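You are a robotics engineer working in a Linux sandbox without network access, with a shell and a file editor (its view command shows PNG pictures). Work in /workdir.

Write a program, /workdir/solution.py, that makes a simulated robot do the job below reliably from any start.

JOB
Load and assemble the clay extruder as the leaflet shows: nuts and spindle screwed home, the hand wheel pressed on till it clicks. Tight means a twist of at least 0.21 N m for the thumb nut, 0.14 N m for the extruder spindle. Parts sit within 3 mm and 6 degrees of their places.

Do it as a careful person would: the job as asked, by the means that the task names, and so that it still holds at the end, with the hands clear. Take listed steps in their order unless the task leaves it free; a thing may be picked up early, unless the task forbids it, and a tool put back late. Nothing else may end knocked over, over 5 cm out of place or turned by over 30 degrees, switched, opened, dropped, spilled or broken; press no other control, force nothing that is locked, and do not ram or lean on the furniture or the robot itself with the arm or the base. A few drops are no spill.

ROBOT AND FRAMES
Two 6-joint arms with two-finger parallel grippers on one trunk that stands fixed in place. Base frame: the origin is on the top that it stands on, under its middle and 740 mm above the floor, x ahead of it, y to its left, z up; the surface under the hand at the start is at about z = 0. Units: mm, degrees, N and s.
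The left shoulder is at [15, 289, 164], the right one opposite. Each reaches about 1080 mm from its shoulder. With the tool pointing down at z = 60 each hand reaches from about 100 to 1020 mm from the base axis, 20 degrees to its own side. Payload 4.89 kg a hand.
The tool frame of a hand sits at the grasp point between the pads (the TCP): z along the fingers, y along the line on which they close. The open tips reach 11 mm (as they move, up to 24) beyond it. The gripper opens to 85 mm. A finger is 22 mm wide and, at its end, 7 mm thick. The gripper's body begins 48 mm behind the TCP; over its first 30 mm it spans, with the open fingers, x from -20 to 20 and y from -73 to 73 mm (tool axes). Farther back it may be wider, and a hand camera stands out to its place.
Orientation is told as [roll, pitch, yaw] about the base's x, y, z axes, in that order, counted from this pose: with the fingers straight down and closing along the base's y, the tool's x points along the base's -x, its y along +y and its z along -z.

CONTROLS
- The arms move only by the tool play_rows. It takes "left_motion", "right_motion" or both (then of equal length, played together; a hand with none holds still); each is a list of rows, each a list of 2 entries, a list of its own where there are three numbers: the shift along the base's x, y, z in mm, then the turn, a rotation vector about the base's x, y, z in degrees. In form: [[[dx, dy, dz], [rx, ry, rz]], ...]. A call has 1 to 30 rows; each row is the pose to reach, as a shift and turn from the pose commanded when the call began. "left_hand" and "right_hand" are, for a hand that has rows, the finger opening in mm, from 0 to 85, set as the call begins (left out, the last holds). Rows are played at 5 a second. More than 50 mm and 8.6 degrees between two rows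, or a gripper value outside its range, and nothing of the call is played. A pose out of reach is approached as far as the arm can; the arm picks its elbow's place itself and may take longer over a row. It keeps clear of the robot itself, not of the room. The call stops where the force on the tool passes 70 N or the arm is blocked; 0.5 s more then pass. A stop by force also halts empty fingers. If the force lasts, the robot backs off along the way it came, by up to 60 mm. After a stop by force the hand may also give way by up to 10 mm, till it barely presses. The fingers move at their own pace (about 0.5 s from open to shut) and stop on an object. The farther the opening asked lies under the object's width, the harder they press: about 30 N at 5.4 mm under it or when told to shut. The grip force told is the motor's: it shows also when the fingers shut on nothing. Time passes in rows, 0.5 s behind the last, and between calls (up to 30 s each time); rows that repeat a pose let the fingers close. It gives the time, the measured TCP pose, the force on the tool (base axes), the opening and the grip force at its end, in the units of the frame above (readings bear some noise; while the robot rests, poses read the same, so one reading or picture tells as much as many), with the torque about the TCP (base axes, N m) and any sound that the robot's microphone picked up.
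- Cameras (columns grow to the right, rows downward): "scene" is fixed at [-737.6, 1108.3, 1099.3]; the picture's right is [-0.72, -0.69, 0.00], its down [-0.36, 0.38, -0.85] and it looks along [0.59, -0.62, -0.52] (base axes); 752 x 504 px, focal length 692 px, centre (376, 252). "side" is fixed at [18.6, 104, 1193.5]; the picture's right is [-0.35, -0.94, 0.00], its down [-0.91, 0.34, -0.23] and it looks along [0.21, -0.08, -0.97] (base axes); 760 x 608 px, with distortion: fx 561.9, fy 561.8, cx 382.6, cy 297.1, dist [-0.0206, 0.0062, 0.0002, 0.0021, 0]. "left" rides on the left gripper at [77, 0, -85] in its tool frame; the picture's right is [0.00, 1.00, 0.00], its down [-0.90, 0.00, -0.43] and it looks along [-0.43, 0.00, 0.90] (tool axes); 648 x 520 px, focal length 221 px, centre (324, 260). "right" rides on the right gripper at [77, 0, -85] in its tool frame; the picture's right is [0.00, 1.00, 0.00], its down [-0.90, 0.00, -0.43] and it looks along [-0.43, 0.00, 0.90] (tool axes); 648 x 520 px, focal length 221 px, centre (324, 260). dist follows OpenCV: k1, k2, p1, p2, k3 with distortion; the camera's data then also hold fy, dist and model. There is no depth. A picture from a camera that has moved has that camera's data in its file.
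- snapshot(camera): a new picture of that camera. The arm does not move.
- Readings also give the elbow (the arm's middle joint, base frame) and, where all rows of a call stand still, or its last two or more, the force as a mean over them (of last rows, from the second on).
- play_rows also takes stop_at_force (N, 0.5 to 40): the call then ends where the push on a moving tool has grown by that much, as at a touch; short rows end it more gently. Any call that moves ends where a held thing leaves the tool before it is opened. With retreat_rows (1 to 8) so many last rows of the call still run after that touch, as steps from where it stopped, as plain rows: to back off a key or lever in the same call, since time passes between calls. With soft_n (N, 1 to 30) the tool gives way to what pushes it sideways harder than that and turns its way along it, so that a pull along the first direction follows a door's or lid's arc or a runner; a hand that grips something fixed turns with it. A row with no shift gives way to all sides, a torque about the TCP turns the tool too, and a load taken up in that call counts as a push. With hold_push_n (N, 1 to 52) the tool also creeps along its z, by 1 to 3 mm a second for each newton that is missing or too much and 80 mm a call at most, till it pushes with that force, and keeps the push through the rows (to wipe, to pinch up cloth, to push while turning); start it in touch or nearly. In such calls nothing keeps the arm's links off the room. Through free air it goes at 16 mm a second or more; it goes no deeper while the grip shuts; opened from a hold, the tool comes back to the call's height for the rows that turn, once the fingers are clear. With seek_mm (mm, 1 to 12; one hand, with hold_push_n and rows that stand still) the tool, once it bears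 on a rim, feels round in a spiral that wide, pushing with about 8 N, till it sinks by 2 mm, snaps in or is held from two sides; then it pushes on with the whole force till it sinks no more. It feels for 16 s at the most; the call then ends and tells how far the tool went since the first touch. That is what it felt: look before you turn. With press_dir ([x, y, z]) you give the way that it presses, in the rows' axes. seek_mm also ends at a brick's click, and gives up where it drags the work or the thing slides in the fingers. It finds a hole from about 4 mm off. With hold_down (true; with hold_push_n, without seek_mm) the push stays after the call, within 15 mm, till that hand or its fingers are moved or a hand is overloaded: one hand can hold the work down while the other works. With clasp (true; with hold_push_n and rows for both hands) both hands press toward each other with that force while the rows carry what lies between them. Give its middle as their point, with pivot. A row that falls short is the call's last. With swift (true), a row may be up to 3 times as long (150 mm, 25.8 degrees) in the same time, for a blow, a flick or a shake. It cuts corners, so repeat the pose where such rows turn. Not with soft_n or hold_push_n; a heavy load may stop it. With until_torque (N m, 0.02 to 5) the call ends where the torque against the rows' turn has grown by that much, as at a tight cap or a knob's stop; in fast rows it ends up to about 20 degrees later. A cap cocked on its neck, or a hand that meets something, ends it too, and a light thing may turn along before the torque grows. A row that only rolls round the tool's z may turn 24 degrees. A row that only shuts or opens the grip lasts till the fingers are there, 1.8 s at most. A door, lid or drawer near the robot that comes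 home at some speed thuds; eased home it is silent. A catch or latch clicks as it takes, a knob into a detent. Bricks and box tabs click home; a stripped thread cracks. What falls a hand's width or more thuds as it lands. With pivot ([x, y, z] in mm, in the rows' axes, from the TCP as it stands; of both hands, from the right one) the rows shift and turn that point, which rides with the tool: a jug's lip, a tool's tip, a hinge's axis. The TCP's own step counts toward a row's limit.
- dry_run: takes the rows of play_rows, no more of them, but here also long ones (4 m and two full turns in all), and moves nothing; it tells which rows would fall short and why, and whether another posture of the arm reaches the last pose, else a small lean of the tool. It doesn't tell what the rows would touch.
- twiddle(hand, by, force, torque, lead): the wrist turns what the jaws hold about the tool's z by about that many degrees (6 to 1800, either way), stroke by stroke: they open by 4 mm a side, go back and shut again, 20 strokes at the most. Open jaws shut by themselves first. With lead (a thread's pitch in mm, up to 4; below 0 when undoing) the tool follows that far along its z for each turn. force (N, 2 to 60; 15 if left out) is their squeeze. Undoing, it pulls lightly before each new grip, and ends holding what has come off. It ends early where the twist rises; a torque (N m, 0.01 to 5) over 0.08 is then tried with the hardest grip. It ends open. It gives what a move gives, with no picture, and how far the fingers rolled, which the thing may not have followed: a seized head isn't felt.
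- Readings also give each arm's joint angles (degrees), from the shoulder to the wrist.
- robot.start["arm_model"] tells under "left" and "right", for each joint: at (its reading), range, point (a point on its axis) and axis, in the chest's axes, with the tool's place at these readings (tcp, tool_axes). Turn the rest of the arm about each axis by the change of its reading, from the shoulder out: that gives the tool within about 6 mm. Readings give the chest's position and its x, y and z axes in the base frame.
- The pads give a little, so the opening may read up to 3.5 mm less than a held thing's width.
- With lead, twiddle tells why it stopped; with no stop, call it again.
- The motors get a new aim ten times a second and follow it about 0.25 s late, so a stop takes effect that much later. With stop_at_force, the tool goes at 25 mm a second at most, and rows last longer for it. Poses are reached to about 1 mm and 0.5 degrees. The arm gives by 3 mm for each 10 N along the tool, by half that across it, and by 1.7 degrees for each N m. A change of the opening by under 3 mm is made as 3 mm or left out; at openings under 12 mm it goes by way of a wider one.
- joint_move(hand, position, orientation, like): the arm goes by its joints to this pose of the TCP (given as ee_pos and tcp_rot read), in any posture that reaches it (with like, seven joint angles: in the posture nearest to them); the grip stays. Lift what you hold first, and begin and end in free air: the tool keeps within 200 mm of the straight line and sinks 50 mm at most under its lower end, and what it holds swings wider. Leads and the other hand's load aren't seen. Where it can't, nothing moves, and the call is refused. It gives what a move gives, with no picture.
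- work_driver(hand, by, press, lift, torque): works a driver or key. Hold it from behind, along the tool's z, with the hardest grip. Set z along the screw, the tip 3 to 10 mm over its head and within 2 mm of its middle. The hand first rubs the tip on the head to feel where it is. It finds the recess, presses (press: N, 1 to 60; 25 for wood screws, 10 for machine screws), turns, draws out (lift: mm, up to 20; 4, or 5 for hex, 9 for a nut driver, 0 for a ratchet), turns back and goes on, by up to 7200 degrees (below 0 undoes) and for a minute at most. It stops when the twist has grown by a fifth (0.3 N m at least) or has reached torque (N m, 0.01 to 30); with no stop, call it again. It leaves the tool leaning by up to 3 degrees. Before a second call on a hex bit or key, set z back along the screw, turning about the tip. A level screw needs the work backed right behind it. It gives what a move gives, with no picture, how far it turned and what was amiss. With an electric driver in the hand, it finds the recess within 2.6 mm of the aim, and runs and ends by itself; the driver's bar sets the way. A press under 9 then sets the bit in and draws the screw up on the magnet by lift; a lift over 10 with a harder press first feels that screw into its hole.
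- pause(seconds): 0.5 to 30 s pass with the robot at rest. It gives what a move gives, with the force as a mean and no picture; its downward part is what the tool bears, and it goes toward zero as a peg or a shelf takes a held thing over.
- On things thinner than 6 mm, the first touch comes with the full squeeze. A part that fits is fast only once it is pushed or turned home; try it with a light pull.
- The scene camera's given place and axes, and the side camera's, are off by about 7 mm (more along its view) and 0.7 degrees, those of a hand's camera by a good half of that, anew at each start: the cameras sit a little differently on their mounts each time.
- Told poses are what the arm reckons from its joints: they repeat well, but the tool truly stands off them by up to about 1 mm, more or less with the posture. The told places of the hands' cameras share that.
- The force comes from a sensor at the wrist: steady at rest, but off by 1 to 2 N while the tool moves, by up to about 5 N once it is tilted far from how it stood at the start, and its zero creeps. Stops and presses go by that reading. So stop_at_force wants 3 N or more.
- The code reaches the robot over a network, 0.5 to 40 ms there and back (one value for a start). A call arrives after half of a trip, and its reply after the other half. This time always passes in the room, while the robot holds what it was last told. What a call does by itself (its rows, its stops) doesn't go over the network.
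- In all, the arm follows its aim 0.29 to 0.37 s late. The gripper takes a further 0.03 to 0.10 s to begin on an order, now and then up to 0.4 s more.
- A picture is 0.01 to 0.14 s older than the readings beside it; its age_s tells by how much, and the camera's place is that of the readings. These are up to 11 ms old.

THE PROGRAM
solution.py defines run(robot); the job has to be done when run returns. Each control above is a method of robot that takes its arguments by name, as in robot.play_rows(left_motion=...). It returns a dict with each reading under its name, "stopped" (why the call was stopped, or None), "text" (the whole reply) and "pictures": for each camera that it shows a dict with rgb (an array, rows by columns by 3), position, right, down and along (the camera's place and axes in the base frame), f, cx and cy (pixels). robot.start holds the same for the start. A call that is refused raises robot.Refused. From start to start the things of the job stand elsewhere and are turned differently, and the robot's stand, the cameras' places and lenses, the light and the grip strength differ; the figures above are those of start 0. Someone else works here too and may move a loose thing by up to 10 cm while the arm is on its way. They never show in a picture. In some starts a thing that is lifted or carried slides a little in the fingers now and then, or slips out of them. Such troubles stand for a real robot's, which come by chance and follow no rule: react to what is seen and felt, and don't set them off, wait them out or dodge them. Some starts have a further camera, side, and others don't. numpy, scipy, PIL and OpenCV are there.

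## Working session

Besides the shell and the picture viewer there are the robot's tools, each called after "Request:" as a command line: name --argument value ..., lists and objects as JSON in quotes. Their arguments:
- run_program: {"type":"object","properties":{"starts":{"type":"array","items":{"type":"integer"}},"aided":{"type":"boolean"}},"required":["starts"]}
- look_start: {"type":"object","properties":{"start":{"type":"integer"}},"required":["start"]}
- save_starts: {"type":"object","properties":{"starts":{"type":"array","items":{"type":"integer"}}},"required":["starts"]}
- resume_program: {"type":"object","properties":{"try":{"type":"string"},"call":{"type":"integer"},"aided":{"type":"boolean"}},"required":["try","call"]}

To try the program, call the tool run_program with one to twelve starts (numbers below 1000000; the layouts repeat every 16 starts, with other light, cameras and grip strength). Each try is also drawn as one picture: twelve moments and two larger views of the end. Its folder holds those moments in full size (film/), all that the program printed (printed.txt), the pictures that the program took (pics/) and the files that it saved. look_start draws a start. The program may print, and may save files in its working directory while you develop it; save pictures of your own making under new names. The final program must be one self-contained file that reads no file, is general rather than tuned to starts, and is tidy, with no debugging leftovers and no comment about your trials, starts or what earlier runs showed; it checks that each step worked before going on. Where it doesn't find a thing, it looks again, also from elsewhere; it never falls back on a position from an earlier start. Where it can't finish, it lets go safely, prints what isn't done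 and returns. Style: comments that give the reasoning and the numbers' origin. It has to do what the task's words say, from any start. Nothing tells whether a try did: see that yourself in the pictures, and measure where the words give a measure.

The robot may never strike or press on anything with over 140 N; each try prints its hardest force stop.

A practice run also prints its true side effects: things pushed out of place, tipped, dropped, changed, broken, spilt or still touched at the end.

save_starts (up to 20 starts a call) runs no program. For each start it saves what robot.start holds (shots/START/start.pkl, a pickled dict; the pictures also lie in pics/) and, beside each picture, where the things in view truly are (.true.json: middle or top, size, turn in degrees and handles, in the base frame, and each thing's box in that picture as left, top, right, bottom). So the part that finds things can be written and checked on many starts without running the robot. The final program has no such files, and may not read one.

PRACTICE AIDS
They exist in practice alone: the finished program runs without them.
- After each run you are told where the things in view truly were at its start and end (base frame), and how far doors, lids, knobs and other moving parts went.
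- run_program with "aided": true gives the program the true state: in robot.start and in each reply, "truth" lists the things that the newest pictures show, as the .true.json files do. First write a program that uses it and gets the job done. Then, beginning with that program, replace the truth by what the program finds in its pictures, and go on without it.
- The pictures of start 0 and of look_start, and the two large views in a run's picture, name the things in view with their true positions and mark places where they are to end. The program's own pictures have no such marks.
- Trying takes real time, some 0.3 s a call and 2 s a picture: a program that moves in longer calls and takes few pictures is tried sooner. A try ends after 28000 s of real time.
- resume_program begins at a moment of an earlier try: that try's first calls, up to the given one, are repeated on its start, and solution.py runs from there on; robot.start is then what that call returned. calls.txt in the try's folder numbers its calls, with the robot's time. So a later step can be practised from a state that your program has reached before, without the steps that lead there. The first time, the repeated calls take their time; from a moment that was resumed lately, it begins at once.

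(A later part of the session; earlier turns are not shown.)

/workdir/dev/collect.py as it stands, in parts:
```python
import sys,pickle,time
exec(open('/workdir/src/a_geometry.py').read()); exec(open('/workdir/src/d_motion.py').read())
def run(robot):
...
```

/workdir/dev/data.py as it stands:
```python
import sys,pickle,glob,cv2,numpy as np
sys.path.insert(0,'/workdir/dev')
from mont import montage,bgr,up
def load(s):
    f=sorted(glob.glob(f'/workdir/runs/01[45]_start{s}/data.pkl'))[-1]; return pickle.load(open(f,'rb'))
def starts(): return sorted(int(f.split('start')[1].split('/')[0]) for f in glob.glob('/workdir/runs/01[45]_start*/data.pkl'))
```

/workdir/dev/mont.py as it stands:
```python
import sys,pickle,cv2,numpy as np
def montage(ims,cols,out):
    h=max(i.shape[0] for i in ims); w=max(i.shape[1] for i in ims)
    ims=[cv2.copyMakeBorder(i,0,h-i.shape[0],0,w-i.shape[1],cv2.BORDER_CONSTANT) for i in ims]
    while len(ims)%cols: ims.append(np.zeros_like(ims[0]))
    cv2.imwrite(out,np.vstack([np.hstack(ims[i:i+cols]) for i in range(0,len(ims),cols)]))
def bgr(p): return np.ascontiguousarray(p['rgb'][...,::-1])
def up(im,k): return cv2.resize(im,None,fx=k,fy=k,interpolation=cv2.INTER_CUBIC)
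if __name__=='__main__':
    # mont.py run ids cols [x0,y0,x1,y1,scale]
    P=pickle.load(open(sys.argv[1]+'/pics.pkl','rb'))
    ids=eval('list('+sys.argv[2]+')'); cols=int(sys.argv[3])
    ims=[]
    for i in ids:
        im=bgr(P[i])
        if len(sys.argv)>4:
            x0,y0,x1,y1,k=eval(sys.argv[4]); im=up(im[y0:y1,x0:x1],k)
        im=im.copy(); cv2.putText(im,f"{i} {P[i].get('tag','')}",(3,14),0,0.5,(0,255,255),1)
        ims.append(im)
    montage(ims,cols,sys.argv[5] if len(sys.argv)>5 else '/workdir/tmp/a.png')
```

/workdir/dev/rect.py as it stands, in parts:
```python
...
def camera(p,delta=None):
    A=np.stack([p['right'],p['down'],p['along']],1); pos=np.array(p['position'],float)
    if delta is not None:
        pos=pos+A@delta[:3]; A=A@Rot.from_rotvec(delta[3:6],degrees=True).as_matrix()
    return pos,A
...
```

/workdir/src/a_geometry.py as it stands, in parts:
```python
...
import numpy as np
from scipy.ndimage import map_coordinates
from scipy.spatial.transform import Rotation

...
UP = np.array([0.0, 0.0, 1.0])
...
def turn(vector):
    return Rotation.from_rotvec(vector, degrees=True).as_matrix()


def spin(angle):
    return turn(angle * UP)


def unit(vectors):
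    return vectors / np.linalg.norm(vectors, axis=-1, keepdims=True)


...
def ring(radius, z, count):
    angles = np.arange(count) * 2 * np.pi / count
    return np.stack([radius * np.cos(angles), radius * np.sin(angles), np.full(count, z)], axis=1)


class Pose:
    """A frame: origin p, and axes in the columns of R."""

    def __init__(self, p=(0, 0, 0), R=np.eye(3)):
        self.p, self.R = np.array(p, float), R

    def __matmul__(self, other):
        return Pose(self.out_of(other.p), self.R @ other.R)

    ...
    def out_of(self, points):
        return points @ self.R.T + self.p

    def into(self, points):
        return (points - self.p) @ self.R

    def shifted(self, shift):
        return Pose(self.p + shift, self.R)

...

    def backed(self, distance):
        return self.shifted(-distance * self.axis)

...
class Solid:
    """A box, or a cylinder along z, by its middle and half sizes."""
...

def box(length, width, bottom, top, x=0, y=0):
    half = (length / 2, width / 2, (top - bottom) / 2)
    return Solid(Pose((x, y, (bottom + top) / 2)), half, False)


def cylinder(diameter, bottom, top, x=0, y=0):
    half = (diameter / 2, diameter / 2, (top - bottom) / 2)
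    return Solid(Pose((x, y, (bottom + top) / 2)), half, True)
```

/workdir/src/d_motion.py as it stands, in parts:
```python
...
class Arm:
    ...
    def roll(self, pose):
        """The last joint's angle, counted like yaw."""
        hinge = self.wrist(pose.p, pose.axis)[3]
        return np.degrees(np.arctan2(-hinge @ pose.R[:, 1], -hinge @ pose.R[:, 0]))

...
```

View /workdir/tmp/a.png

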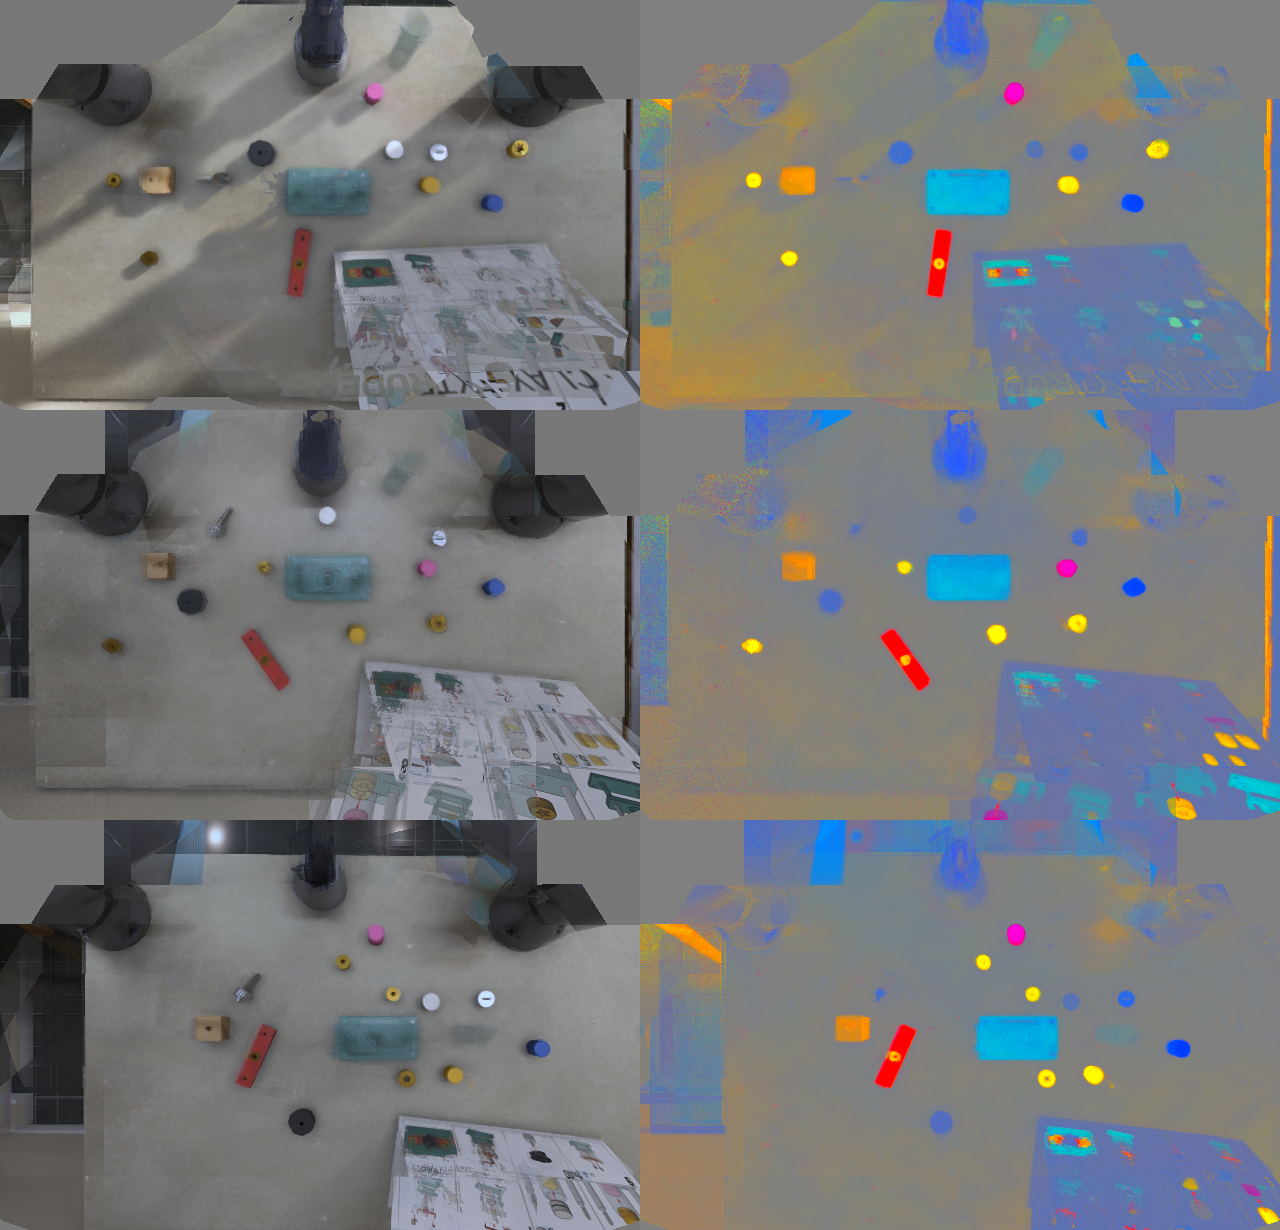

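```bash
cd /workdir; python3 - <<'E'
import re
s=open('src/a_geometry.py').read()
s=s.replace("from scipy.ndimage import map_coordinates\n","")
s=s.replace('''    def backed(self, distance):''','''    def nudged(self, step, axes=np.eye(3)):
        """Shifted by step[:3] and turned about its origin by step[3:], both along these axes."""
        return Pose(self.p + axes @ step[:3], turn(axes @ step[3:]) @ self.R)

    def backed(self, distance):''')
s=s.replace('''

def box(length''','''
    def hides(self, eye, points):
        """Which points it hides from the eye. It counts 0.3 mm thinner, to leave its own edges."""
        start = self.pose.into(eye)
        ray = self.pose.into(points) - start + 1e-9
        half = np.array(self.half) - 0.3
        middle, spread = -start / ray, np.abs(half / ray)
        if self.round:
            flat = np.sum(ray[..., :2] ** 2, axis=-1)
            nearest = -(ray[..., :2] @ start[:2]) / flat
            chord = nearest ** 2 - (start[:2] @ start[:2] - half[0] ** 2) / flat
            middle[..., :2] = nearest[..., None]
            spread[..., :2] = np.sqrt(np.maximum(chord, 0))[..., None]
        enter, leave = (middle - spread).max(axis=-1), (middle + spread).min(axis=-1)
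        return np.maximum(enter, 0) < np.minimum(leave, 1)

    def edges(self, eye):
        """Its edges, with a cylinder's two contour lines as the eye sees them."""
        a, b, c = self.half
        if self.round:
            lines = [circle(2 * a, z) for z in (-c, c)]
            x, y, _ = self.pose.into(eye)
            for angle in np.arctan2(y, x) + np.array([-1, 1]) * np.arccos(a / max(a, np.hypot(x, y))):
                lines.append(segment(*[(a * np.cos(angle), a * np.sin(angle), z) for z in (-c, c)]))
        else:
            corners = list(itertools.product((-a, a), (-b, b), (-c, c)))
            lines = [segment(p, q) for p, q in itertools.combinations(corners, 2)
                     if np.count_nonzero(np.subtract(p, q)) == 1]
        return self.pose.out_of(np.concatenate(lines))


def box(length''')
s=s.replace('''class Pose:''','''def segment(start, end):
    """A straight edge. An edge is an array of dashes: pairs of points close behind one another."""
    count = int(np.clip(np.linalg.norm(np.subtract(end, start)) / 3, 2, 30))
    points = np.linspace(start, end, count + 2)[1:-1]
    return np.stack([points, points + 0.1 * unit(np.subtract(end, start))], axis=1)


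def circle(diameter, z, x=0, lobes=0, wave=0):
    """A round edge, whose radius may rise and fall by wave so many times."""
    count = int(np.clip(diameter * 1.2, 14, 64))
    angles = np.arange(count)[:, None] * 2 * np.pi / count + (0, 0.01)
    radii = diameter / 2 + wave * np.cos(lobes * angles)
    return np.stack([x + radii * np.cos(angles), radii * np.sin(angles), 0 * angles + z], axis=-1)


def polygon(corners):
    return np.concatenate([segment(a, b) for a, b in zip(corners, np.roll(corners, 1, axis=0))])


class Pose:''')
open('src/a_geometry.py','w').write(s)
E
cat > src/b_things.py <<'E'

# ---------------------------------------------------------------------------------------------
# The things on the table. Each has its origin under its middle and z up, as it stands in use.
# ---------------------------------------------------------------------------------------------

@dataclass(eq=False)
class Kind:
    name: str
    solids: list
    marks: tuple = ()       # edges besides those of the solids: holes and inlays
    drawn: tuple = None     # the solids whose edges show, if not all
    clear: bool = False     # hides none of its edges
    period: float = 0       # it looks the same after this turn about z; 0 if after any turn
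    hue: tuple = (0, 0)     # log(red / green) and log(blue / green), less those of the table
    holed: bool = False     # the middle of its top is dark

    def outline(self, eye):
        """The edges that an eye at this place, in the thing's own frame, can see."""
        drawn = self.solids if self.drawn is None else self.drawn
        dashes = np.concatenate([solid.edges(eye) for solid in drawn] + list(self.marks))
        for solid in [] if self.clear else self.solids:
            dashes = dashes[~solid.hides(eye, dashes[:, 0])]
        return dashes


STAR = ring(1, 0, 10) * np.tile([[10.5], [4.6]], (5, 1)) + 12 * UP
SLOT = [(-9.5, -2, 12), (9.5, -2, 12), (9.5, 2, 12), (-9.5, 2, 12)]
PLATE, SHELF = box(87.4, 157.8, 0, 6), box(60, 132, 55, 66)
POSTS = [cylinder(15, 6, 140, y=y) for y in (-50, 50)]
STUDS = [cylinder(8, 140, 168, y=y) for y in (-50, 50)]
STAND = Kind("stand", [PLATE, SHELF] + POSTS + STUDS, period=180)
LEAFLET = Kind("leaflet", [Solid(Pose((0, 0, 133), turn((0, 35, 0))), (0.5, 210, 161), False)])

DIE = Kind("star die", [cylinder(35, 0, 12)], (polygon(STAR),), period=72, holed=True)
BARREL = Kind("barrel", [cylinder(45, 0, 74)], (circle(37, 74), circle(37, 0)), clear=True)
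PINK = Kind("pink billet", [cylinder(33, 0, 22)])
YELLOW = Kind("yellow billet", [cylinder(33, 0, 22)])
PISTON = Kind("piston", [cylinder(35, 0, 19)])
YOKE = Kind("yoke", [box(132, 30, 0, 10)],
            (circle(21, 10), circle(9, 10), circle(10, 10, x=-50), circle(10, 10, x=50)), period=180)
NUT = Kind("thumb nut", [cylinder(28, 4, 16), cylinder(16, 0, 4)], (circle(8.5, 16),), holed=True)
SPINDLE = Kind("spindle", [cylinder(26, 43, 60), cylinder(8, 0, 43), cylinder(8, 60, 72)])
WHEEL = Kind("hand wheel", [cylinder(46, 0, 20)], drawn=(), period=45, holed=True,
             marks=(circle(48.4, 19, lobes=8, wave=0.8), circle(48.4, 1, lobes=8, wave=0.8), circle(8.5, 20)))
BLUE = Kind("blue billet", [cylinder(33, 0, 22)])
RIBBON = Kind("ribbon die", [cylinder(35, 0, 12)], (polygon(SLOT),), period=180, holed=True)
REST = Kind("spindle rest", [box(50, 50, 0, 24)], (circle(11, 24),), period=90, holed=True)

E
cat > src/c_vision.py <<'E'

# ---------------------------------------------------------------------------------------------
# Fitting shapes to pictures
# ---------------------------------------------------------------------------------------------

FINGER_ROW = 278    # the fingers cover the picture from here down, at any opening
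FAINT_EDGE = 0.012  # relative contrast per pixel; grain stays below it, the clear barrel above


def sample(image, pixels):
    flat = pixels.reshape(-1, pixels.shape[-2], 2).astype(np.float32)
    values = cv2.remap(image, flat, None, cv2.INTER_LINEAR, borderMode=cv2.BORDER_REPLICATE)
    return values.reshape(pixels.shape[:-1] + image.shape[2:])


class View:
    """A hand camera's picture. The arm holds the camera's measured offset from its told place."""

    def __init__(self, picture, arm, between_fingers=False):
        self.arm, self.last_row = arm, 400 if between_fingers else FINGER_ROW
        axes = np.stack([picture[key] for key in ("right", "down", "along")], axis=1)
        self.told = Pose(picture["position"], Rotation.from_matrix(axes).as_matrix())
        self.focal = np.array([picture["f"], picture.get("fy", picture["f"])])
        self.centre = np.array([picture["cx"], picture["cy"]]) - 0.5    # in array indices
        self.distortion = picture.get("dist")
        image = cv2.GaussianBlur(picture["rgb"].astype(np.float32), (0, 0), 0.7) + 4
        self.image = image / np.median(image[:FINGER_ROW], axis=(0, 1))     # the table turns grey
        # Colour counts for more than brightness, since shadows make edges of brightness only.
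        mixed = self.image @ np.array([[1, 1, 1], [4, -4, 0], [0, -4, 4]], np.float32).T / 3
        light = cv2.GaussianBlur(mixed[..., 0], (0, 0), 6)[..., None] + 0.2
        self.slopes = [cv2.Scharr(mixed, -1, *way, scale=1 / 32) / light for way in ((1, 0), (0, 1))]

    @property
    def camera(self):
        return self.told @ self.arm.mount

    def project(self, points, camera=None):
        local = (camera or self.camera).into(points)
        flat = local[..., :2] / np.maximum(local[..., 2:], 1e-3)
        if self.distortion is not None:
            k1, k2, p1, p2, k3 = self.distortion
            flat = np.clip(flat, -2, 2)
            r2 = np.sum(flat ** 2, axis=-1, keepdims=True)
            flat = (flat * (1 + r2 * (k1 + r2 * (k2 + r2 * k3)) + 2 * (flat @ (p2, p1))[..., None])
                    + r2 * (p2, p1))
        return flat * self.focal + self.centre

    def shows(self, pixels):
        return np.all((pixels > 3) & (pixels < (self.image.shape[1] - 4, self.last_row)), axis=-1)

    def trace(self, kind, pose, covers=()):
        """The visible edge points in the thing's frame, their pixels, and the normals there."""
        dashes = kind.outline(pose.into(self.camera.p))
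        for solid in covers:
            dashes = dashes[~solid.hides(self.camera.p, pose.out_of(dashes[:, 0]))]
        pixels = self.project(pose.out_of(dashes))
        normals = unit((pixels[:, 1] - pixels[:, 0])[:, ::-1] * (1, -1) + 1e-12)
        return dashes[:, 0], pixels[:, 0], normals

    def contrast(self, pixels, normals):
        """How fast the colour changes across an edge, and along it."""
        dx, dy = (sample(slope, pixels) for slope in self.slopes)
        nx, ny = normals[..., :1].astype(np.float32), normals[..., 1:].astype(np.float32)
        return np.linalg.norm(dx * nx + dy * ny, axis=-1), np.linalg.norm(dy * nx - dx * ny, axis=-1)

    def nearest_edges(self, pixels, normals, reach):
        """How far off along each normal a strong edge lies, and how surely it is one (0 to 1)."""
        steps = np.linspace(-reach - 0.5, reach + 0.5, 17)
        normals = normals[:, None]
        across, along = self.contrast(pixels[:, None] + steps[:, None] * normals, normals)
        peaks = (across[:, 1:-1] >= across[:, :-2]) & (across[:, 1:-1] > across[:, 2:])
        best = np.argmax(peaks * across[:, 1:-1] / (1 + (2 * steps[1:-1] / reach) ** 2), axis=1) + 1
        each = np.arange(len(best))
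        before, peak, after = (across[each, best + shift] for shift in (-1, 0, 1))
        vertex = np.clip(0.5 * (before - after) / np.minimum(before - 2 * peak + after, -1e-6), -1, 1)
        sure = peaks.any(axis=1) * np.maximum(edgeness(peak, along[each, best]), 0)
        return steps[best] + vertex * (steps[1] - steps[0]), sure


def edgeness(across, along):
    """Near 1 on a clear edge that runs the right way, about 0 on grain and bare table."""
    return (across ** 2 - along ** 2) / (across ** 2 + along ** 2 + FAINT_EDGE ** 2)


def grid(reach, step, first=(1, 0, 0), second=(0, 1, 0)):
    """Shifts that cover a disc."""
    steps = np.arange(-(reach // step), reach // step + 1) * step
    pairs = np.array([pair for pair in itertools.product(steps, steps) if np.hypot(*pair) <= reach])
    return pairs @ np.array([first, second], float)


def search(kind, poses, shifts, views, covers=()):
    """Of these poses, each under all these shifts, the one whose edges fit the pictures best."""
    scores = np.zeros((len(poses), len(shifts)))
    for view, (row, pose) in itertools.product(views, enumerate(poses)):
        points, _, normals = view.trace(kind, pose, covers)
        if len(points):
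            thin = slice(None, None, len(points) // 130 + 1)
            pixels = view.project(pose.out_of(points[thin]) + shifts[:, None])
            across, along = view.contrast(pixels, normals[thin])
            strength = edgeness(across, along) * np.minimum(across / FAINT_EDGE + 2, 12) ** 0.5
            scores[row] += np.mean(strength * view.shows(pixels), axis=1)
    row, column = np.unravel_index(np.argmax(scores), scores.shape)
    return poses[row].shifted(shifts[column])


def fit(kind, pose, views, leeway, axes=np.eye(3), covers=(), calibrate=False, reaches=(2.5, 1.5, 1.5)):
    """Draw the outline onto the edges in the pictures, by robust least squares.

    leeway tells how far the pose may be off: three shifts and three turns along axes, 0 where it
    is known. With calibrate, the camera's mount is fitted too. Returns the pose, and the share
    of the outline that lies on edges.
    """
    arm = views[0].arm
    mount_leeway = (4, 4, 4, 0.5, 0.5, 0.5) if calibrate else (0,) * 6      # as the task gives it
    basis = np.array([row for row in np.diag([*leeway, *mount_leeway]) if row.any()], float).reshape(-1, 12)
    start, mount, x, quality = pose, arm.mount, np.zeros(len(basis)), 0.0

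    def state(x):
        step = x @ basis
        return start.nudged(step[:6], axes), mount.nudged(step[6:])

    for reach in reaches:
        nearby = [state(x + 1e-3 * row) for row in np.eye(len(x))]
        misses, weights, slopes = [], [], []
        for view in views:
            points, pixels, normals = view.trace(kind, pose, covers)
            points, pixels, normals = (a[view.shows(pixels)] for a in (points, pixels, normals))
            if len(points):
                miss, sure = view.nearest_edges(pixels, normals, reach)
                moved = [view.project(p.out_of(points), view.told @ m if calibrate else None)
                         for p, m in nearby]
                slopes.append(np.sum((np.reshape(moved, (len(x), *pixels.shape)) - pixels) * normals, -1))
                misses.append(miss)
                weights.append(sure)
        if not misses:
            return pose, 0.0
        miss, sure, slope = np.concatenate(misses), np.concatenate(weights), np.hstack(slopes) * 1e3
        step = np.zeros(len(x))
        for _ in range(5):
            weight = sure / (1 + ((miss - step @ slope) / (0.3 * reach)) ** 2)
            # Neighbouring points err alike, so each counts as if it were good to one pixel.
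            step = np.linalg.solve(slope * weight @ slope.T + np.eye(len(x)), slope * weight @ miss - x)
        x = x + step
        quality = np.mean(sure / (1 + ((miss - step @ slope) / 0.7) ** 4))
        pose, arm.mount = state(x)
    return pose, quality

E
cat > dev/vis.py <<'E'
import sys; sys.path.insert(0,'/workdir/dev')
from data import *
import time
for f in ('a_geometry','b_things','c_vision'): exec(open(f'/workdir/src/{f}.py').read())
class FakeArm:
    def __init__(s,name): s.name=name; s.mount=Pose()
def dataset(s):
    D=load(s); arms={h:FakeArm(h) for h in('left','right')}; V=[]
    for p in D['pics']:
        v=View(p,arms[p['cam']]); v.tag=p['tag']; v.pic=p; V.append(v)
    return D['T'],arms,V
def draw(v,kind,pose,k=4,half=60,covers=()):
    pts,u,n=v.trace(kind,pose,covers); c=np.clip(u.mean(0).astype(int),half,(648-half,520-half)) if len(u) else np.array([324,260]); o=c-half
    im=up(bgr(v.pic)[o[1]:o[1]+2*half,o[0]:o[0]+2*half],k)
    for a in u: cv2.circle(im,tuple((((a-o+.5)*k-.5)*8).round().astype(int).tolist()),6,(0,255,0),-1,cv2.LINE_AA,3)
    return im
def yaw(pose): return np.degrees(np.arctan2(pose.R[1,0],pose.R[0,0]))
def vec(m): return np.r_[m.p,Rotation.from_matrix(m.R).as_rotvec(degrees=True)]
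np.set_printoptions(precision=2,suppress=True,linewidth=170)
E
cat > dev/t_cal.py <<'E'
exec(open('/workdir/dev/vis.py').read())
out={}
for s in starts():
    T,arms,V=dataset(s); S=np.array(T['blue clay billet']['centre'],float)*[1,1,0]+[-20,-325,0]; t0=time.time(); r=[]
    for h,a in arms.items():
        vs=[v for v in V if v.tag=='stand' and v.arm is a]
        p,q=fit(STAND,Pose(S+[1.5,-1.5,0]),vs,(10,10,0,0,0,5),calibrate=True,reaches=(8,6,4,3,2,1.5,1.5,1.5))
        r.append(f"{(p.p-S)[:2]} {yaw(p):5.2f} q{q:.2f} {vec(a.mount)}"); out[s,h]=(a.mount.p,a.mount.R,p.p,p.R)
    print(s,*r,round(time.time()-t0,1))
pickle.dump(out,open('tmp/cal.pkl','wb'))
montage([draw(v,STAND,p,3,100) for v in vs],3,'tmp/a.png')
E
python3 dev/t_cal.py
```

```text
16 [-0.41 -0.64]  0.08 q0.58 [ 0.56  2.51 -4.59  0.73  0.03  0.01] [-0.93  0.03]  0.43 q0.57 [-0.02  3.78 -0.66  0.07  0.27  0.08] 0.3
17 [0.08 0.82]  0.18 q0.56 [-2.09  0.33  5.57 -0.12  0.    0.1 ] [-0.5   1.45]  0.75 q0.60 [ 0.68  0.23 -0.62 -0.31  0.24  0.14] 0.3
18 [-0.82 -0.42] -0.24 q0.63 [ 0.38  2.34 -5.11  0.46 -0.22 -0.16] [-0.23 -0.28] -0.02 q0.56 [-1.87  6.33  3.45 -0.12 -0.07 -0.02] 0.3
19 [-0.08  0.56] -0.08 q0.65 [-4.78 -1.99  2.14  0.03  0.04  0.08] [-0.94  0.54]  0.23 q0.63 [-1.72  1.01  8.67  0.1   0.41  0.21] 0.3
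20 [-1.05  0.26] -0.06 q0.64 [-2.52  1.03 -2.88  0.03  0.13  0.12] [-0.99  0.06]  0.32 q0.61 [-1.06 -1.74  7.15 -0.1  -0.12 -0.04] 0.3
21 [0.98 0.49]  0.28 q0.64 [0.25 3.44 6.12 0.2  0.03 0.02] [0.03 0.96] -0.07 q0.59 [-2.11  1.38  5.87  0.02 -0.19 -0.12] 0.3
22 [ 0.3  -0.18] -0.03 q0.66 [-1.53  1.19 -6.06 -0.   -0.11 -0.03] [-0.2  -0.36]  0.06 q0.64 [-1.06 -0.52 -6.57 -0.12  0.1   0.1 ] 0.3
23 [ 0.08 -0.58]  0.18 q0.62 [ 2.15  2.76 -6.44  0.01  0.14  0.11] [ 0.23 -1.01] -0.18 q0.61 [-0.71 -0.96  4.94 -0.14 -0.06 -0.05] 0.3
24 [-0.28 -0.25]  0.13 q0.64 [-1.93 -1.29 -1.35  0.18 -0.13 -0.14] [-0.27  0.1 ]  0.20 q0.60 [-3.94  3.15  3.3   0.01 -0.27 -0.04] 0.3
25 [0.49 0.62]  0.04 q0.65 [-2.69  0.89  8.33 -0.27 -0.27 -0.12] [0.32 0.53]  0.04 q0.57 [-1.35 -1.38 -8.55  0.26  0.26  0.11] 0.3
26 [0.82 0.74] -0.25 q0.59 [-0.04 -1.75 -5.92  0.52  0.2   0.14] [0.07 0.73] -0.10 q0.55 [-0.79 -2.21 -2.22  0.41 -0.2  -0.07] 0.3
27 [-0.71  0.29] -0.55 q0.57 [-1.27  1.92  7.65  0.23  0.05  0.  ] [-1.49 -0.69] -0.35 q0.57 [ 1.63 -0.96  2.62 -0.2  -0.01 -0.05] 0.3
28 [-0.2   0.75]  0.13 q0.64 [ 0.09  5.14 -1.6  -0.09 -0.28 -0.2 ] [-0.09 -0.43] -0.21 q0.58 [-2.16  0.54  6.94  0.2  -0.08 -0.05] 0.3
29 [-0.47 -0.99] -0.27 q0.61 [ 1.63 -1.18 -1.25  0.42 -0.24 -0.19] [-0.28 -1.18]  0.07 q0.58 [-2.35 -0.99 -5.24 -0.24  0.1   0.11] 0.3
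30 [-0.3   0.26] -0.62 q0.64 [-0.09  3.29 -5.69  0.45 -0.21 -0.13] [-0.56  0.18]  0.39 q0.55 [ 1.7  -1.62 12.02  0.25  0.12  0.04] 0.3
31 [0.95 0.72]  0.61 q0.61 [ 2.18  2.85 -1.36  0.32 -0.61 -0.35] [0.38 0.67] -0.53 q0.61 [-1.16 -0.37 -3.06  0.09  0.2   0.15] 0.3
```

View /workdir/tmp/a.png

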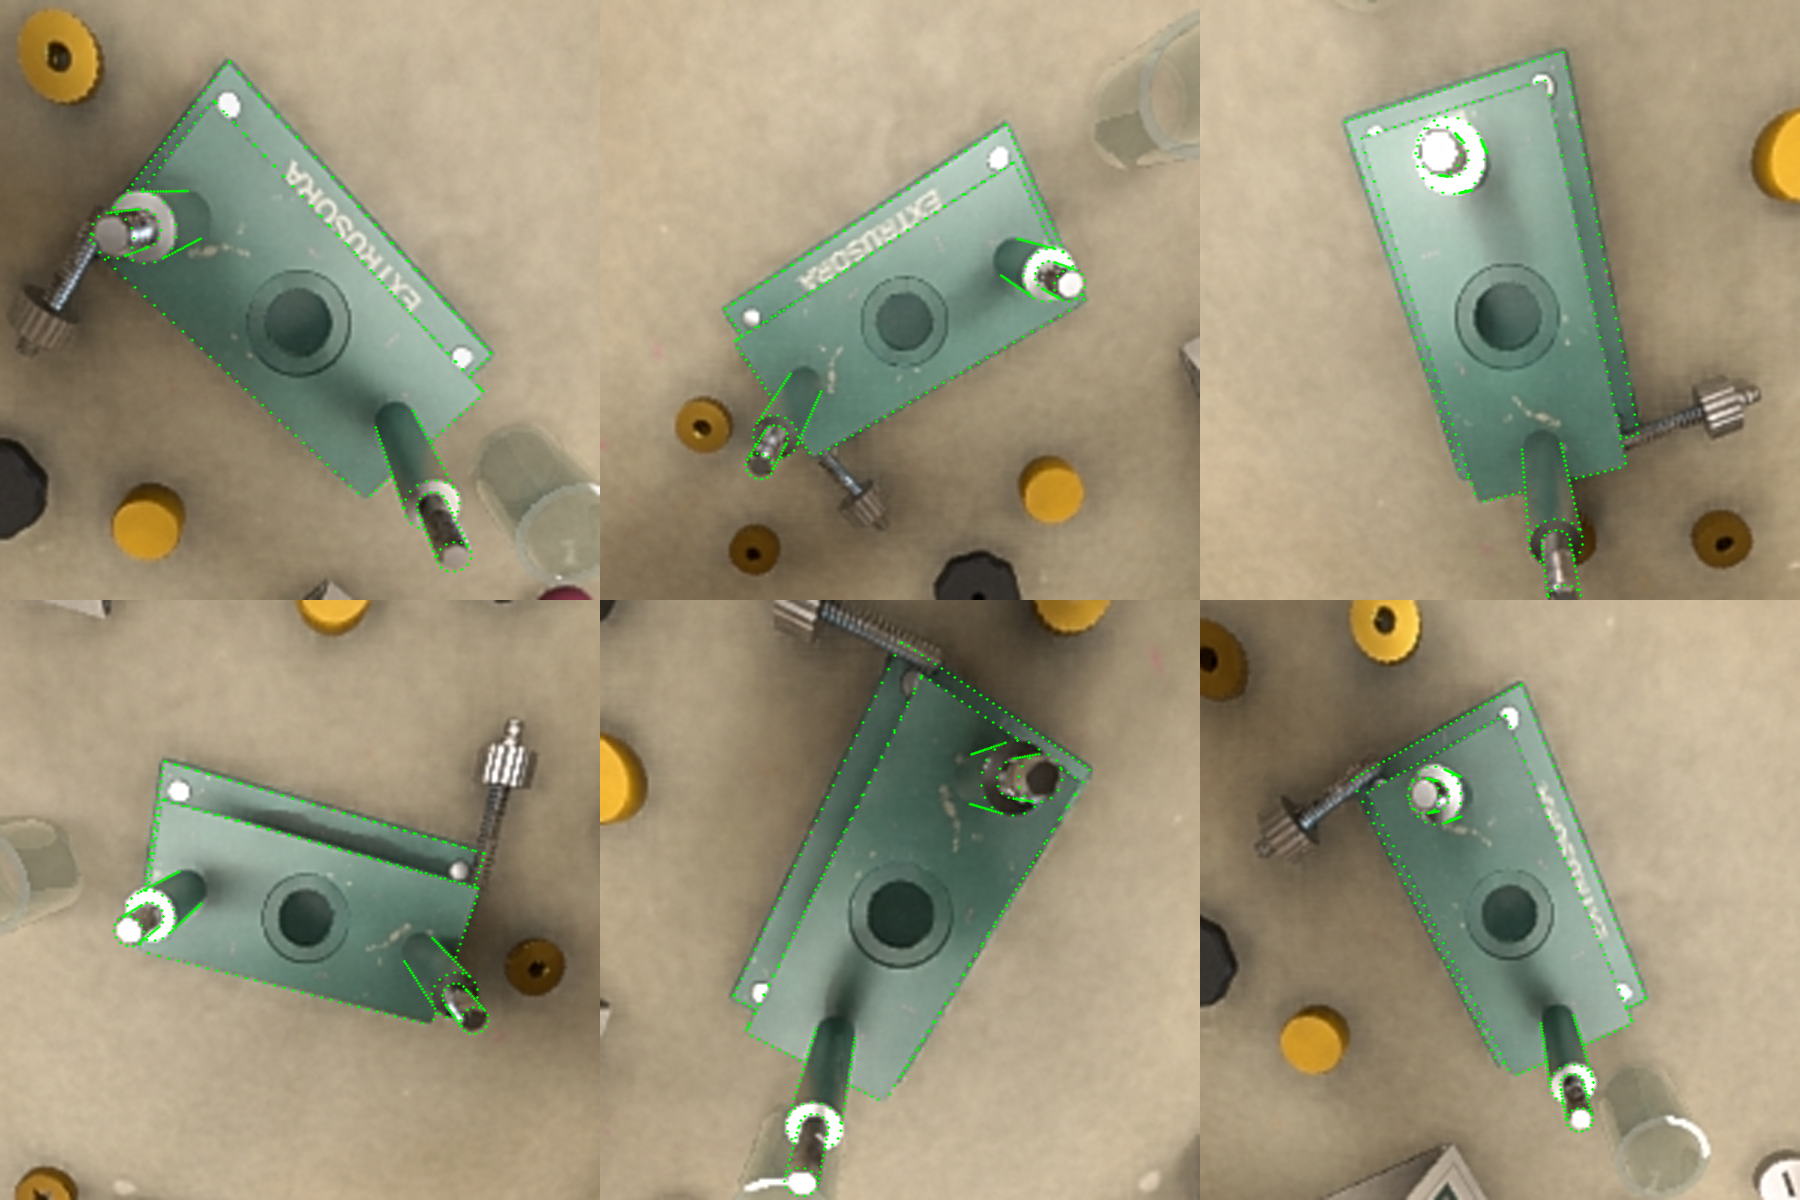

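```bash
cd /workdir; sed -i 's/(4, 4, 4, 0.5, 0.5, 0.5) if calibrate/(3, 3, 7, 0.3, 0.3, 0.3) if calibrate/' src/c_vision.py
python3 - <<'E'
s=open('src/a_geometry.py').read()
s=s.replace("def circle(diameter, z, x=0, lobes=0, wave=0):","def circle(diameter, z, x=0, y=0, lobes=0, wave=0):").replace("x + radii * np.cos(angles), radii * np.sin(angles)","x + radii * np.cos(angles), y + radii * np.sin(angles)")
open('src/a_geometry.py','w').write(s)
E
cat > dev/t_dims.py <<'E'
exec(open('/workdir/dev/vis.py').read())
cal=pickle.load(open('tmp/cal.pkl','rb')); sets=[]
for s in starts()[::2]:
    T,arms,V=dataset(s)
    for h,a in arms.items():
        c=cal[s,h]; a.mount=Pose(*c[:2]); sets.append([a,Pose(*c[2:]),[v for v in V if v.tag=='stand' and v.arm is a]])
q=dict(pl=157.8,pw=87.4,pt=6,sl=132,sw=60,sb=55,st=66,pd=15,pz=140,sd=6.6,sz=168.5,hd=23,hz=63,bx=33,by=70,bd=9,bz=9,py=50)
def kind(q):
    P=[cylinder(q['pd'],6,q['pz'],y=y) for y in(-q['py'],q['py'])]; St=[cylinder(7,q['pz'],q['sz']-1,y=y) for y in(-50,50)]
    B=[box(q['pw'],q['pl'],0,q['pt']),box(q['sw'],q['sl'],q['sb'],q['st'])]
    hole=circle(q['hd'],q['hz']); marks=[circle(q['sd'],q['sz'],y=y) for y in(-q['py'],q['py'])]+[circle(q['bd'],q['bz'],x*q['bx'],y*q['by']) for x in(-1,1) for y in(-1,1)]
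    K=Kind('s',B+P+St,marks,drawn=B+P); o=K.outline; K.outline=lambda eye: np.concatenate([o(eye),hole[~(P[0].hides(eye,hole[:,0])|P[1].hides(eye,hole[:,0]))]]); return K
def ev(q,keep=False):
    K=kind(q); r=[]
    for e in sets:
        a,p,vs=e; m=a.mount; p2,qq=fit(K,p,vs,(10,10,0,0,0,5),calibrate=True,reaches=(1.5,1.2) if keep else (1.2,)); r.append(qq)
        if keep: e[1]=p2
        else: a.mount=m
    return np.mean(r)
for it in range(3):
    for k in q:
        d=(1.2,.7,.5)[it]; f0=ev(q,True); fm,fp=[ev({**q,k:q[k]+e}) for e in(-d,d)]; f0=ev(q)
        c=fm+fp-2*f0; q[k]+=np.clip(.5*(fm-fp)/c,-1,1)*d if c<0 else d*.5*np.sign(fp-fm)
    print(round(f0,4),{k:round(float(v),1) for k,v in q.items()})
E
time python3 dev/t_dims.py
```

```text
0.6748 {'pl': 158.0, 'pw': 87.6, 'pt': 7.2, 'sl': 131.0, 'sw': 59.9, 'sb': 55.1, 'st': 65.9, 'pd': 14.9, 'pz': 140.6, 'sd': 5.8, 'sz': 168.5, 'hd': 23.6, 'hz': 61.9, 'bx': 32.9, 'by': 69.0, 'bd': 7.9, 'bz': 9.0, 'py': 50.0}
0.6807 {'pl': 157.6, 'pw': 87.4, 'pt': 7.9, 'sl': 131.3, 'sw': 60.0, 'sb': 54.4, 'st': 65.8, 'pd': 14.9, 'pz': 140.5, 'sd': 5.9, 'sz': 168.3, 'hd': 23.7, 'hz': 61.9, 'bx': 33.2, 'by': 69.1, 'bd': 7.8, 'bz': 8.3, 'py': 50.1}
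0.6817 {'pl': 157.4, 'pw': 87.4, 'pt': 8.2, 'sl': 131.3, 'sw': 60.0, 'sb': 53.9, 'st': 65.7, 'pd': 14.9, 'pz': 140.2, 'sd': 5.9, 'sz': 168.1, 'hd': 23.6, 'hz': 61.7, 'bx': 33.2, 'by': 69.2, 'bd': 7.9, 'bz': 8.4, 'py': 50.1}
real	1m15.265s
user	1m13.867s
sys	0m1.568s
```

```bash
cd /workdir; python3 - <<'E'
s=open('src/b_things.py').read()
a=s.index("        drawn = self.solids"); b=s.index("STAR =")
s=s[:a]+'''        drawn = self.solids if self.drawn is None else self.drawn
        dashes = np.concatenate([solid.edges(eye) for solid in drawn] + list(self.marks))
        # A mark may lie in a shallow recess, so the last 6 mm of its line of sight don't count.
        points, first_mark = dashes[:, 0].copy(), len(dashes) - sum(map(len, self.marks))
        points[first_mark:] += 6 * unit(eye - points[first_mark:])
        hidden = [solid.hides(eye, points) for solid in self.solids]
        return dashes if self.clear else dashes[~np.any(hidden, axis=0)]


'''+s[b:]
a=s.index("PLATE, SHELF"); b=s.index("LEAFLET =")
s=s[:a]+'''FRAME = [box(87.5, 157.5, 0, 8), box(59.8, 131.4, 54, 65.8),
         cylinder(15, 8, 140.2, y=-50), cylinder(15, 8, 140.2, y=50)]
STUDS = [cylinder(8, 140, 168, y=y) for y in (-50, 50)]
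BOLTS = [circle(8, 8.5, x, y) for x in (-33, 33) for y in (-69, 69)]
STAND = Kind("stand", FRAME + STUDS, [circle(23.7, 62), circle(6, 168, y=-50), circle(6, 168, y=50)] + BOLTS,
             drawn=FRAME, period=180)
'''+s[b:]
open('src/b_things.py','w').write(s)
E
cat >> dev/vis.py <<'E'
KINDS={'star die':DIE,'extruder barrel':BARREL,'pink clay billet':PINK,'yellow clay billet':YELLOW,'extruder piston':PISTON,'extruder yoke':YOKE,'thumb nut A':NUT,'thumb nut B':NUT,'extruder spindle':SPINDLE,'hand wheel':WHEEL,'blue clay billet':BLUE,'ribbon die':RIBBON,'spindle rest':REST}
def calibrated(s):
    cal=pickle.load(open('/workdir/tmp/cal.pkl','rb')); T,arms,V=dataset(s)
    for h,a in arms.items(): c=cal[s,h]; a.mount=Pose(*c[:2]); a.stand=Pose(*c[2:])
    return T,arms,V
E
sed -i "s/vs=\[v for v in V if v.tag=='stand' and v.arm is a\]/vs=[v for v in V if v.tag in('stand','survey') and v.arm is a]/; /^montage/d" dev/t_cal.py; python3 dev/t_cal.py | cut -c1-150
cat > dev/t_hover.py <<'E'
exec(open('/workdir/dev/vis.py').read())
E_={}; ims={}
for s in starts():
    T,arms,V=calibrated(s)
    for v in V:
        k=v.tag[6:]
        if not v.tag.startswith('hover') or k not in KINDS or k=='extruder spindle': continue
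        K=KINDS[k]; t=T[k]; p0=Pose((*t['centre'][:2],0)).shifted([2,-2,0])
        p=search(K,[Pose(p0.p,spin(a)) for a in np.arange(0,K.period or 1,3 if K is YOKE else 6)],grid(8,1),[v])
        p,q=fit(K,p,[v],(5,5,0,0,0,10 if K.period else 0))
        e=(p.p-t['centre'])[:2]; tool=Pose(*v.pic['tool']); ax=unit(tool.R[:2,0]); 
        dy=(yaw(p)-t['yaw']+K.period/2)%K.period-K.period/2 if K.period else 0
        E_.setdefault(K.name,[]).append((e@ax,e@[-ax[1],ax[0]],dy,q,s)); ims.setdefault(K.name,[]).append((np.hypot(*e),draw(v,K,p,4,45)))
for k,e in E_.items():
    e=np.array(e); print(f'{k:14}',e.mean(0)[:4],'sd',e.std(0)[:4],'max',np.abs(e).max(0)[:3],'minq',e[:,3].min().round(2))
montage([max(v,key=lambda a:a[0])[1] for v in ims.values()]+[ims['barrel'][3][1]],5,'tmp/a.png')
E
python3 dev/t_hover.py
```

```text
16 [-0.4  -0.59] -0.08 q0.65 [ 0.53  2.1  -4.47  0.64  0.02  0.12] [-0.92 -0.05]  0.09 q0.68 [ 0.26  3.54 -0.52  0.02  0.11  0.36] 0.5
17 [0.08 1.06] -0.05 q0.63 [-2.27  0.37  5.44 -0.11 -0.01  0.31] [-0.52  1.53]  0.01 q0.67 [ 1.03 -0.36  0.41 -0.36 -0.04  0.83] 0.5
18 [-0.85 -0.48] -0.05 q0.67 [ 0.42  1.15 -3.79  0.31 -0.18 -0.27] [-0.28 -0.39] -0.04 q0.67 [-1.76  6.44  3.19 -0.12 -0.12  0.02] 0.5
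19 [-0.05  0.61]  0.02 q0.71 [-4.83 -2.45  2.78 -0.02  0.08 -0.03] [-0.95  0.45]  0.06 q0.69 [-1.72  0.38  8.98 -0.02  0.36  0.37] 0.5
20 [-1.04  0.27]  0.04 q0.69 [-2.64  0.39 -2.11 -0.05  0.18  0.02] [-1.03  0.02]  0.10 q0.69 [-0.95 -2.32  7.72 -0.19 -0.2   0.16] 0.5
21 [0.99 0.66]  0.04 q0.69 [ 0.61  3.23  6.25  0.16 -0.12  0.21] [0.01 0.94]  0.05 q0.66 [-1.89  0.63  6.   -0.14 -0.22 -0.26] 0.5
22 [ 0.33 -0.34] -0.05 q0.71 [-1.77  0.73 -5.67 -0.07 -0.06 -0.03] [-0.23 -0.45] -0.05 q0.70 [-0.92 -0.6  -6.56 -0.13  0.03  0.2 ] 0.5
23 [ 0.07 -0.52]  0.08 q0.68 [ 2.36  2.16 -5.71 -0.06  0.06  0.23] [ 0.18 -1.03]  0.02 q0.70 [-0.89 -1.31  5.44 -0.18  0.02 -0.21] 0.5
24 [-0.28 -0.16]  0.03 q0.69 [-1.62 -1.97 -1.05  0.05 -0.22 -0.02] [-0.2  -0.06]  0.01 q0.67 [-3.95  2.96  2.8  -0.07 -0.34  0.17] 0.5
25 [0.48 0.62]  0.07 q0.70 [-2.77  0.38  8.83 -0.35 -0.24 -0.14] [0.29 0.54] -0.04 q0.66 [-0.88 -1.84 -8.39  0.18  0.12  0.16] 0.5
26 [0.8  1.11]  0.07 q0.62 [ 0.02 -2.05 -6.73  0.4   0.27 -0.16] [0.07 0.64] -0.04 q0.65 [-0.33 -2.1  -1.79  0.47 -0.29 -0.19] 0.5
27 [-0.69  0.4 ] -0.06 q0.65 [-1.69  1.97  7.72  0.26  0.32 -0.4 ] [-1.55 -0.66] -0.04 q0.64 [ 1.6  -1.42  2.53 -0.29  0.09 -0.39] 0.5
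28 [-0.24  0.62] -0.03 q0.70 [ 0.05  4.54 -1.04 -0.18 -0.31 -0.11] [-0.13 -0.57] -0.13 q0.65 [-2.08  0.63  6.52  0.19 -0.09 -0.1 ] 0.5
29 [-0.52 -0.91]  0.02 q0.68 [ 1.72 -1.84 -0.63  0.31 -0.19 -0.44] [-0.3 -1.3] -0.12 q0.67 [-1.9  -1.42 -5.13 -0.33 -0.06  0.26] 0.5
30 [-0.3   0.45] -0.05 q0.66 [-0.37  3.03 -5.95  0.38  0.02 -0.65] [-0.59  0.21]  0.02 q0.62 [ 1.52 -2.28 12.84  0.18  0.05  0.38] 0.5
31 [0.98 0.93]  0.03 q0.65 [ 2.75  2.7  -1.69  0.23 -0.88  0.17] [0.37 0.76] -0.04 q0.68 [-1.92 -0.47 -2.32  0.11  0.49 -0.29] 0.5
thumb nut      [0.3  0.04 0.   0.73] sd [0.77 0.67 0.   0.07] max [1.64 1.59 0.  ] minq 0.5
hand wheel     [-0.97 -0.21  1.07  0.54] sd [1.06 0.9  2.19 0.06] max [2.36 1.43 8.95] minq 0.41
piston         [ 0.01 -0.08  0.    0.57] sd [0.92 0.84 0.   0.06] max [1.61 1.52 0.  ] minq 0.46
yoke           [ 0.04 -0.08 -0.08  0.72] sd [0.74 0.85 0.25 0.07] max [1.4  1.66 0.56] minq 0.56
barrel         [0.27 0.16 0.   0.54] sd [0.66 0.57 0.   0.06] max [1.5  1.35 0.  ] minq 0.43
star die       [ 0.36 -0.12 17.47  0.6 ] sd [0.78 0.59 1.96 0.1 ] max [ 2.55  1.28 18.37] minq 0.33
yellow billet  [-0.85  0.07  0.    0.67] sd [0.91 0.64 0.   0.08] max [2.31 1.64 0.  ] minq 0.51
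ribbon die     [-0.29 -0.08 -0.51  0.59] sd [0.69 0.55 0.58 0.06] max [1.33 1.07 1.97] minq 0.49
pink billet    [-0.87  0.02  0.    0.71] sd [0.74 0.72 0.   0.07] max [2.47 1.38 0.  ] minq 0.54
```

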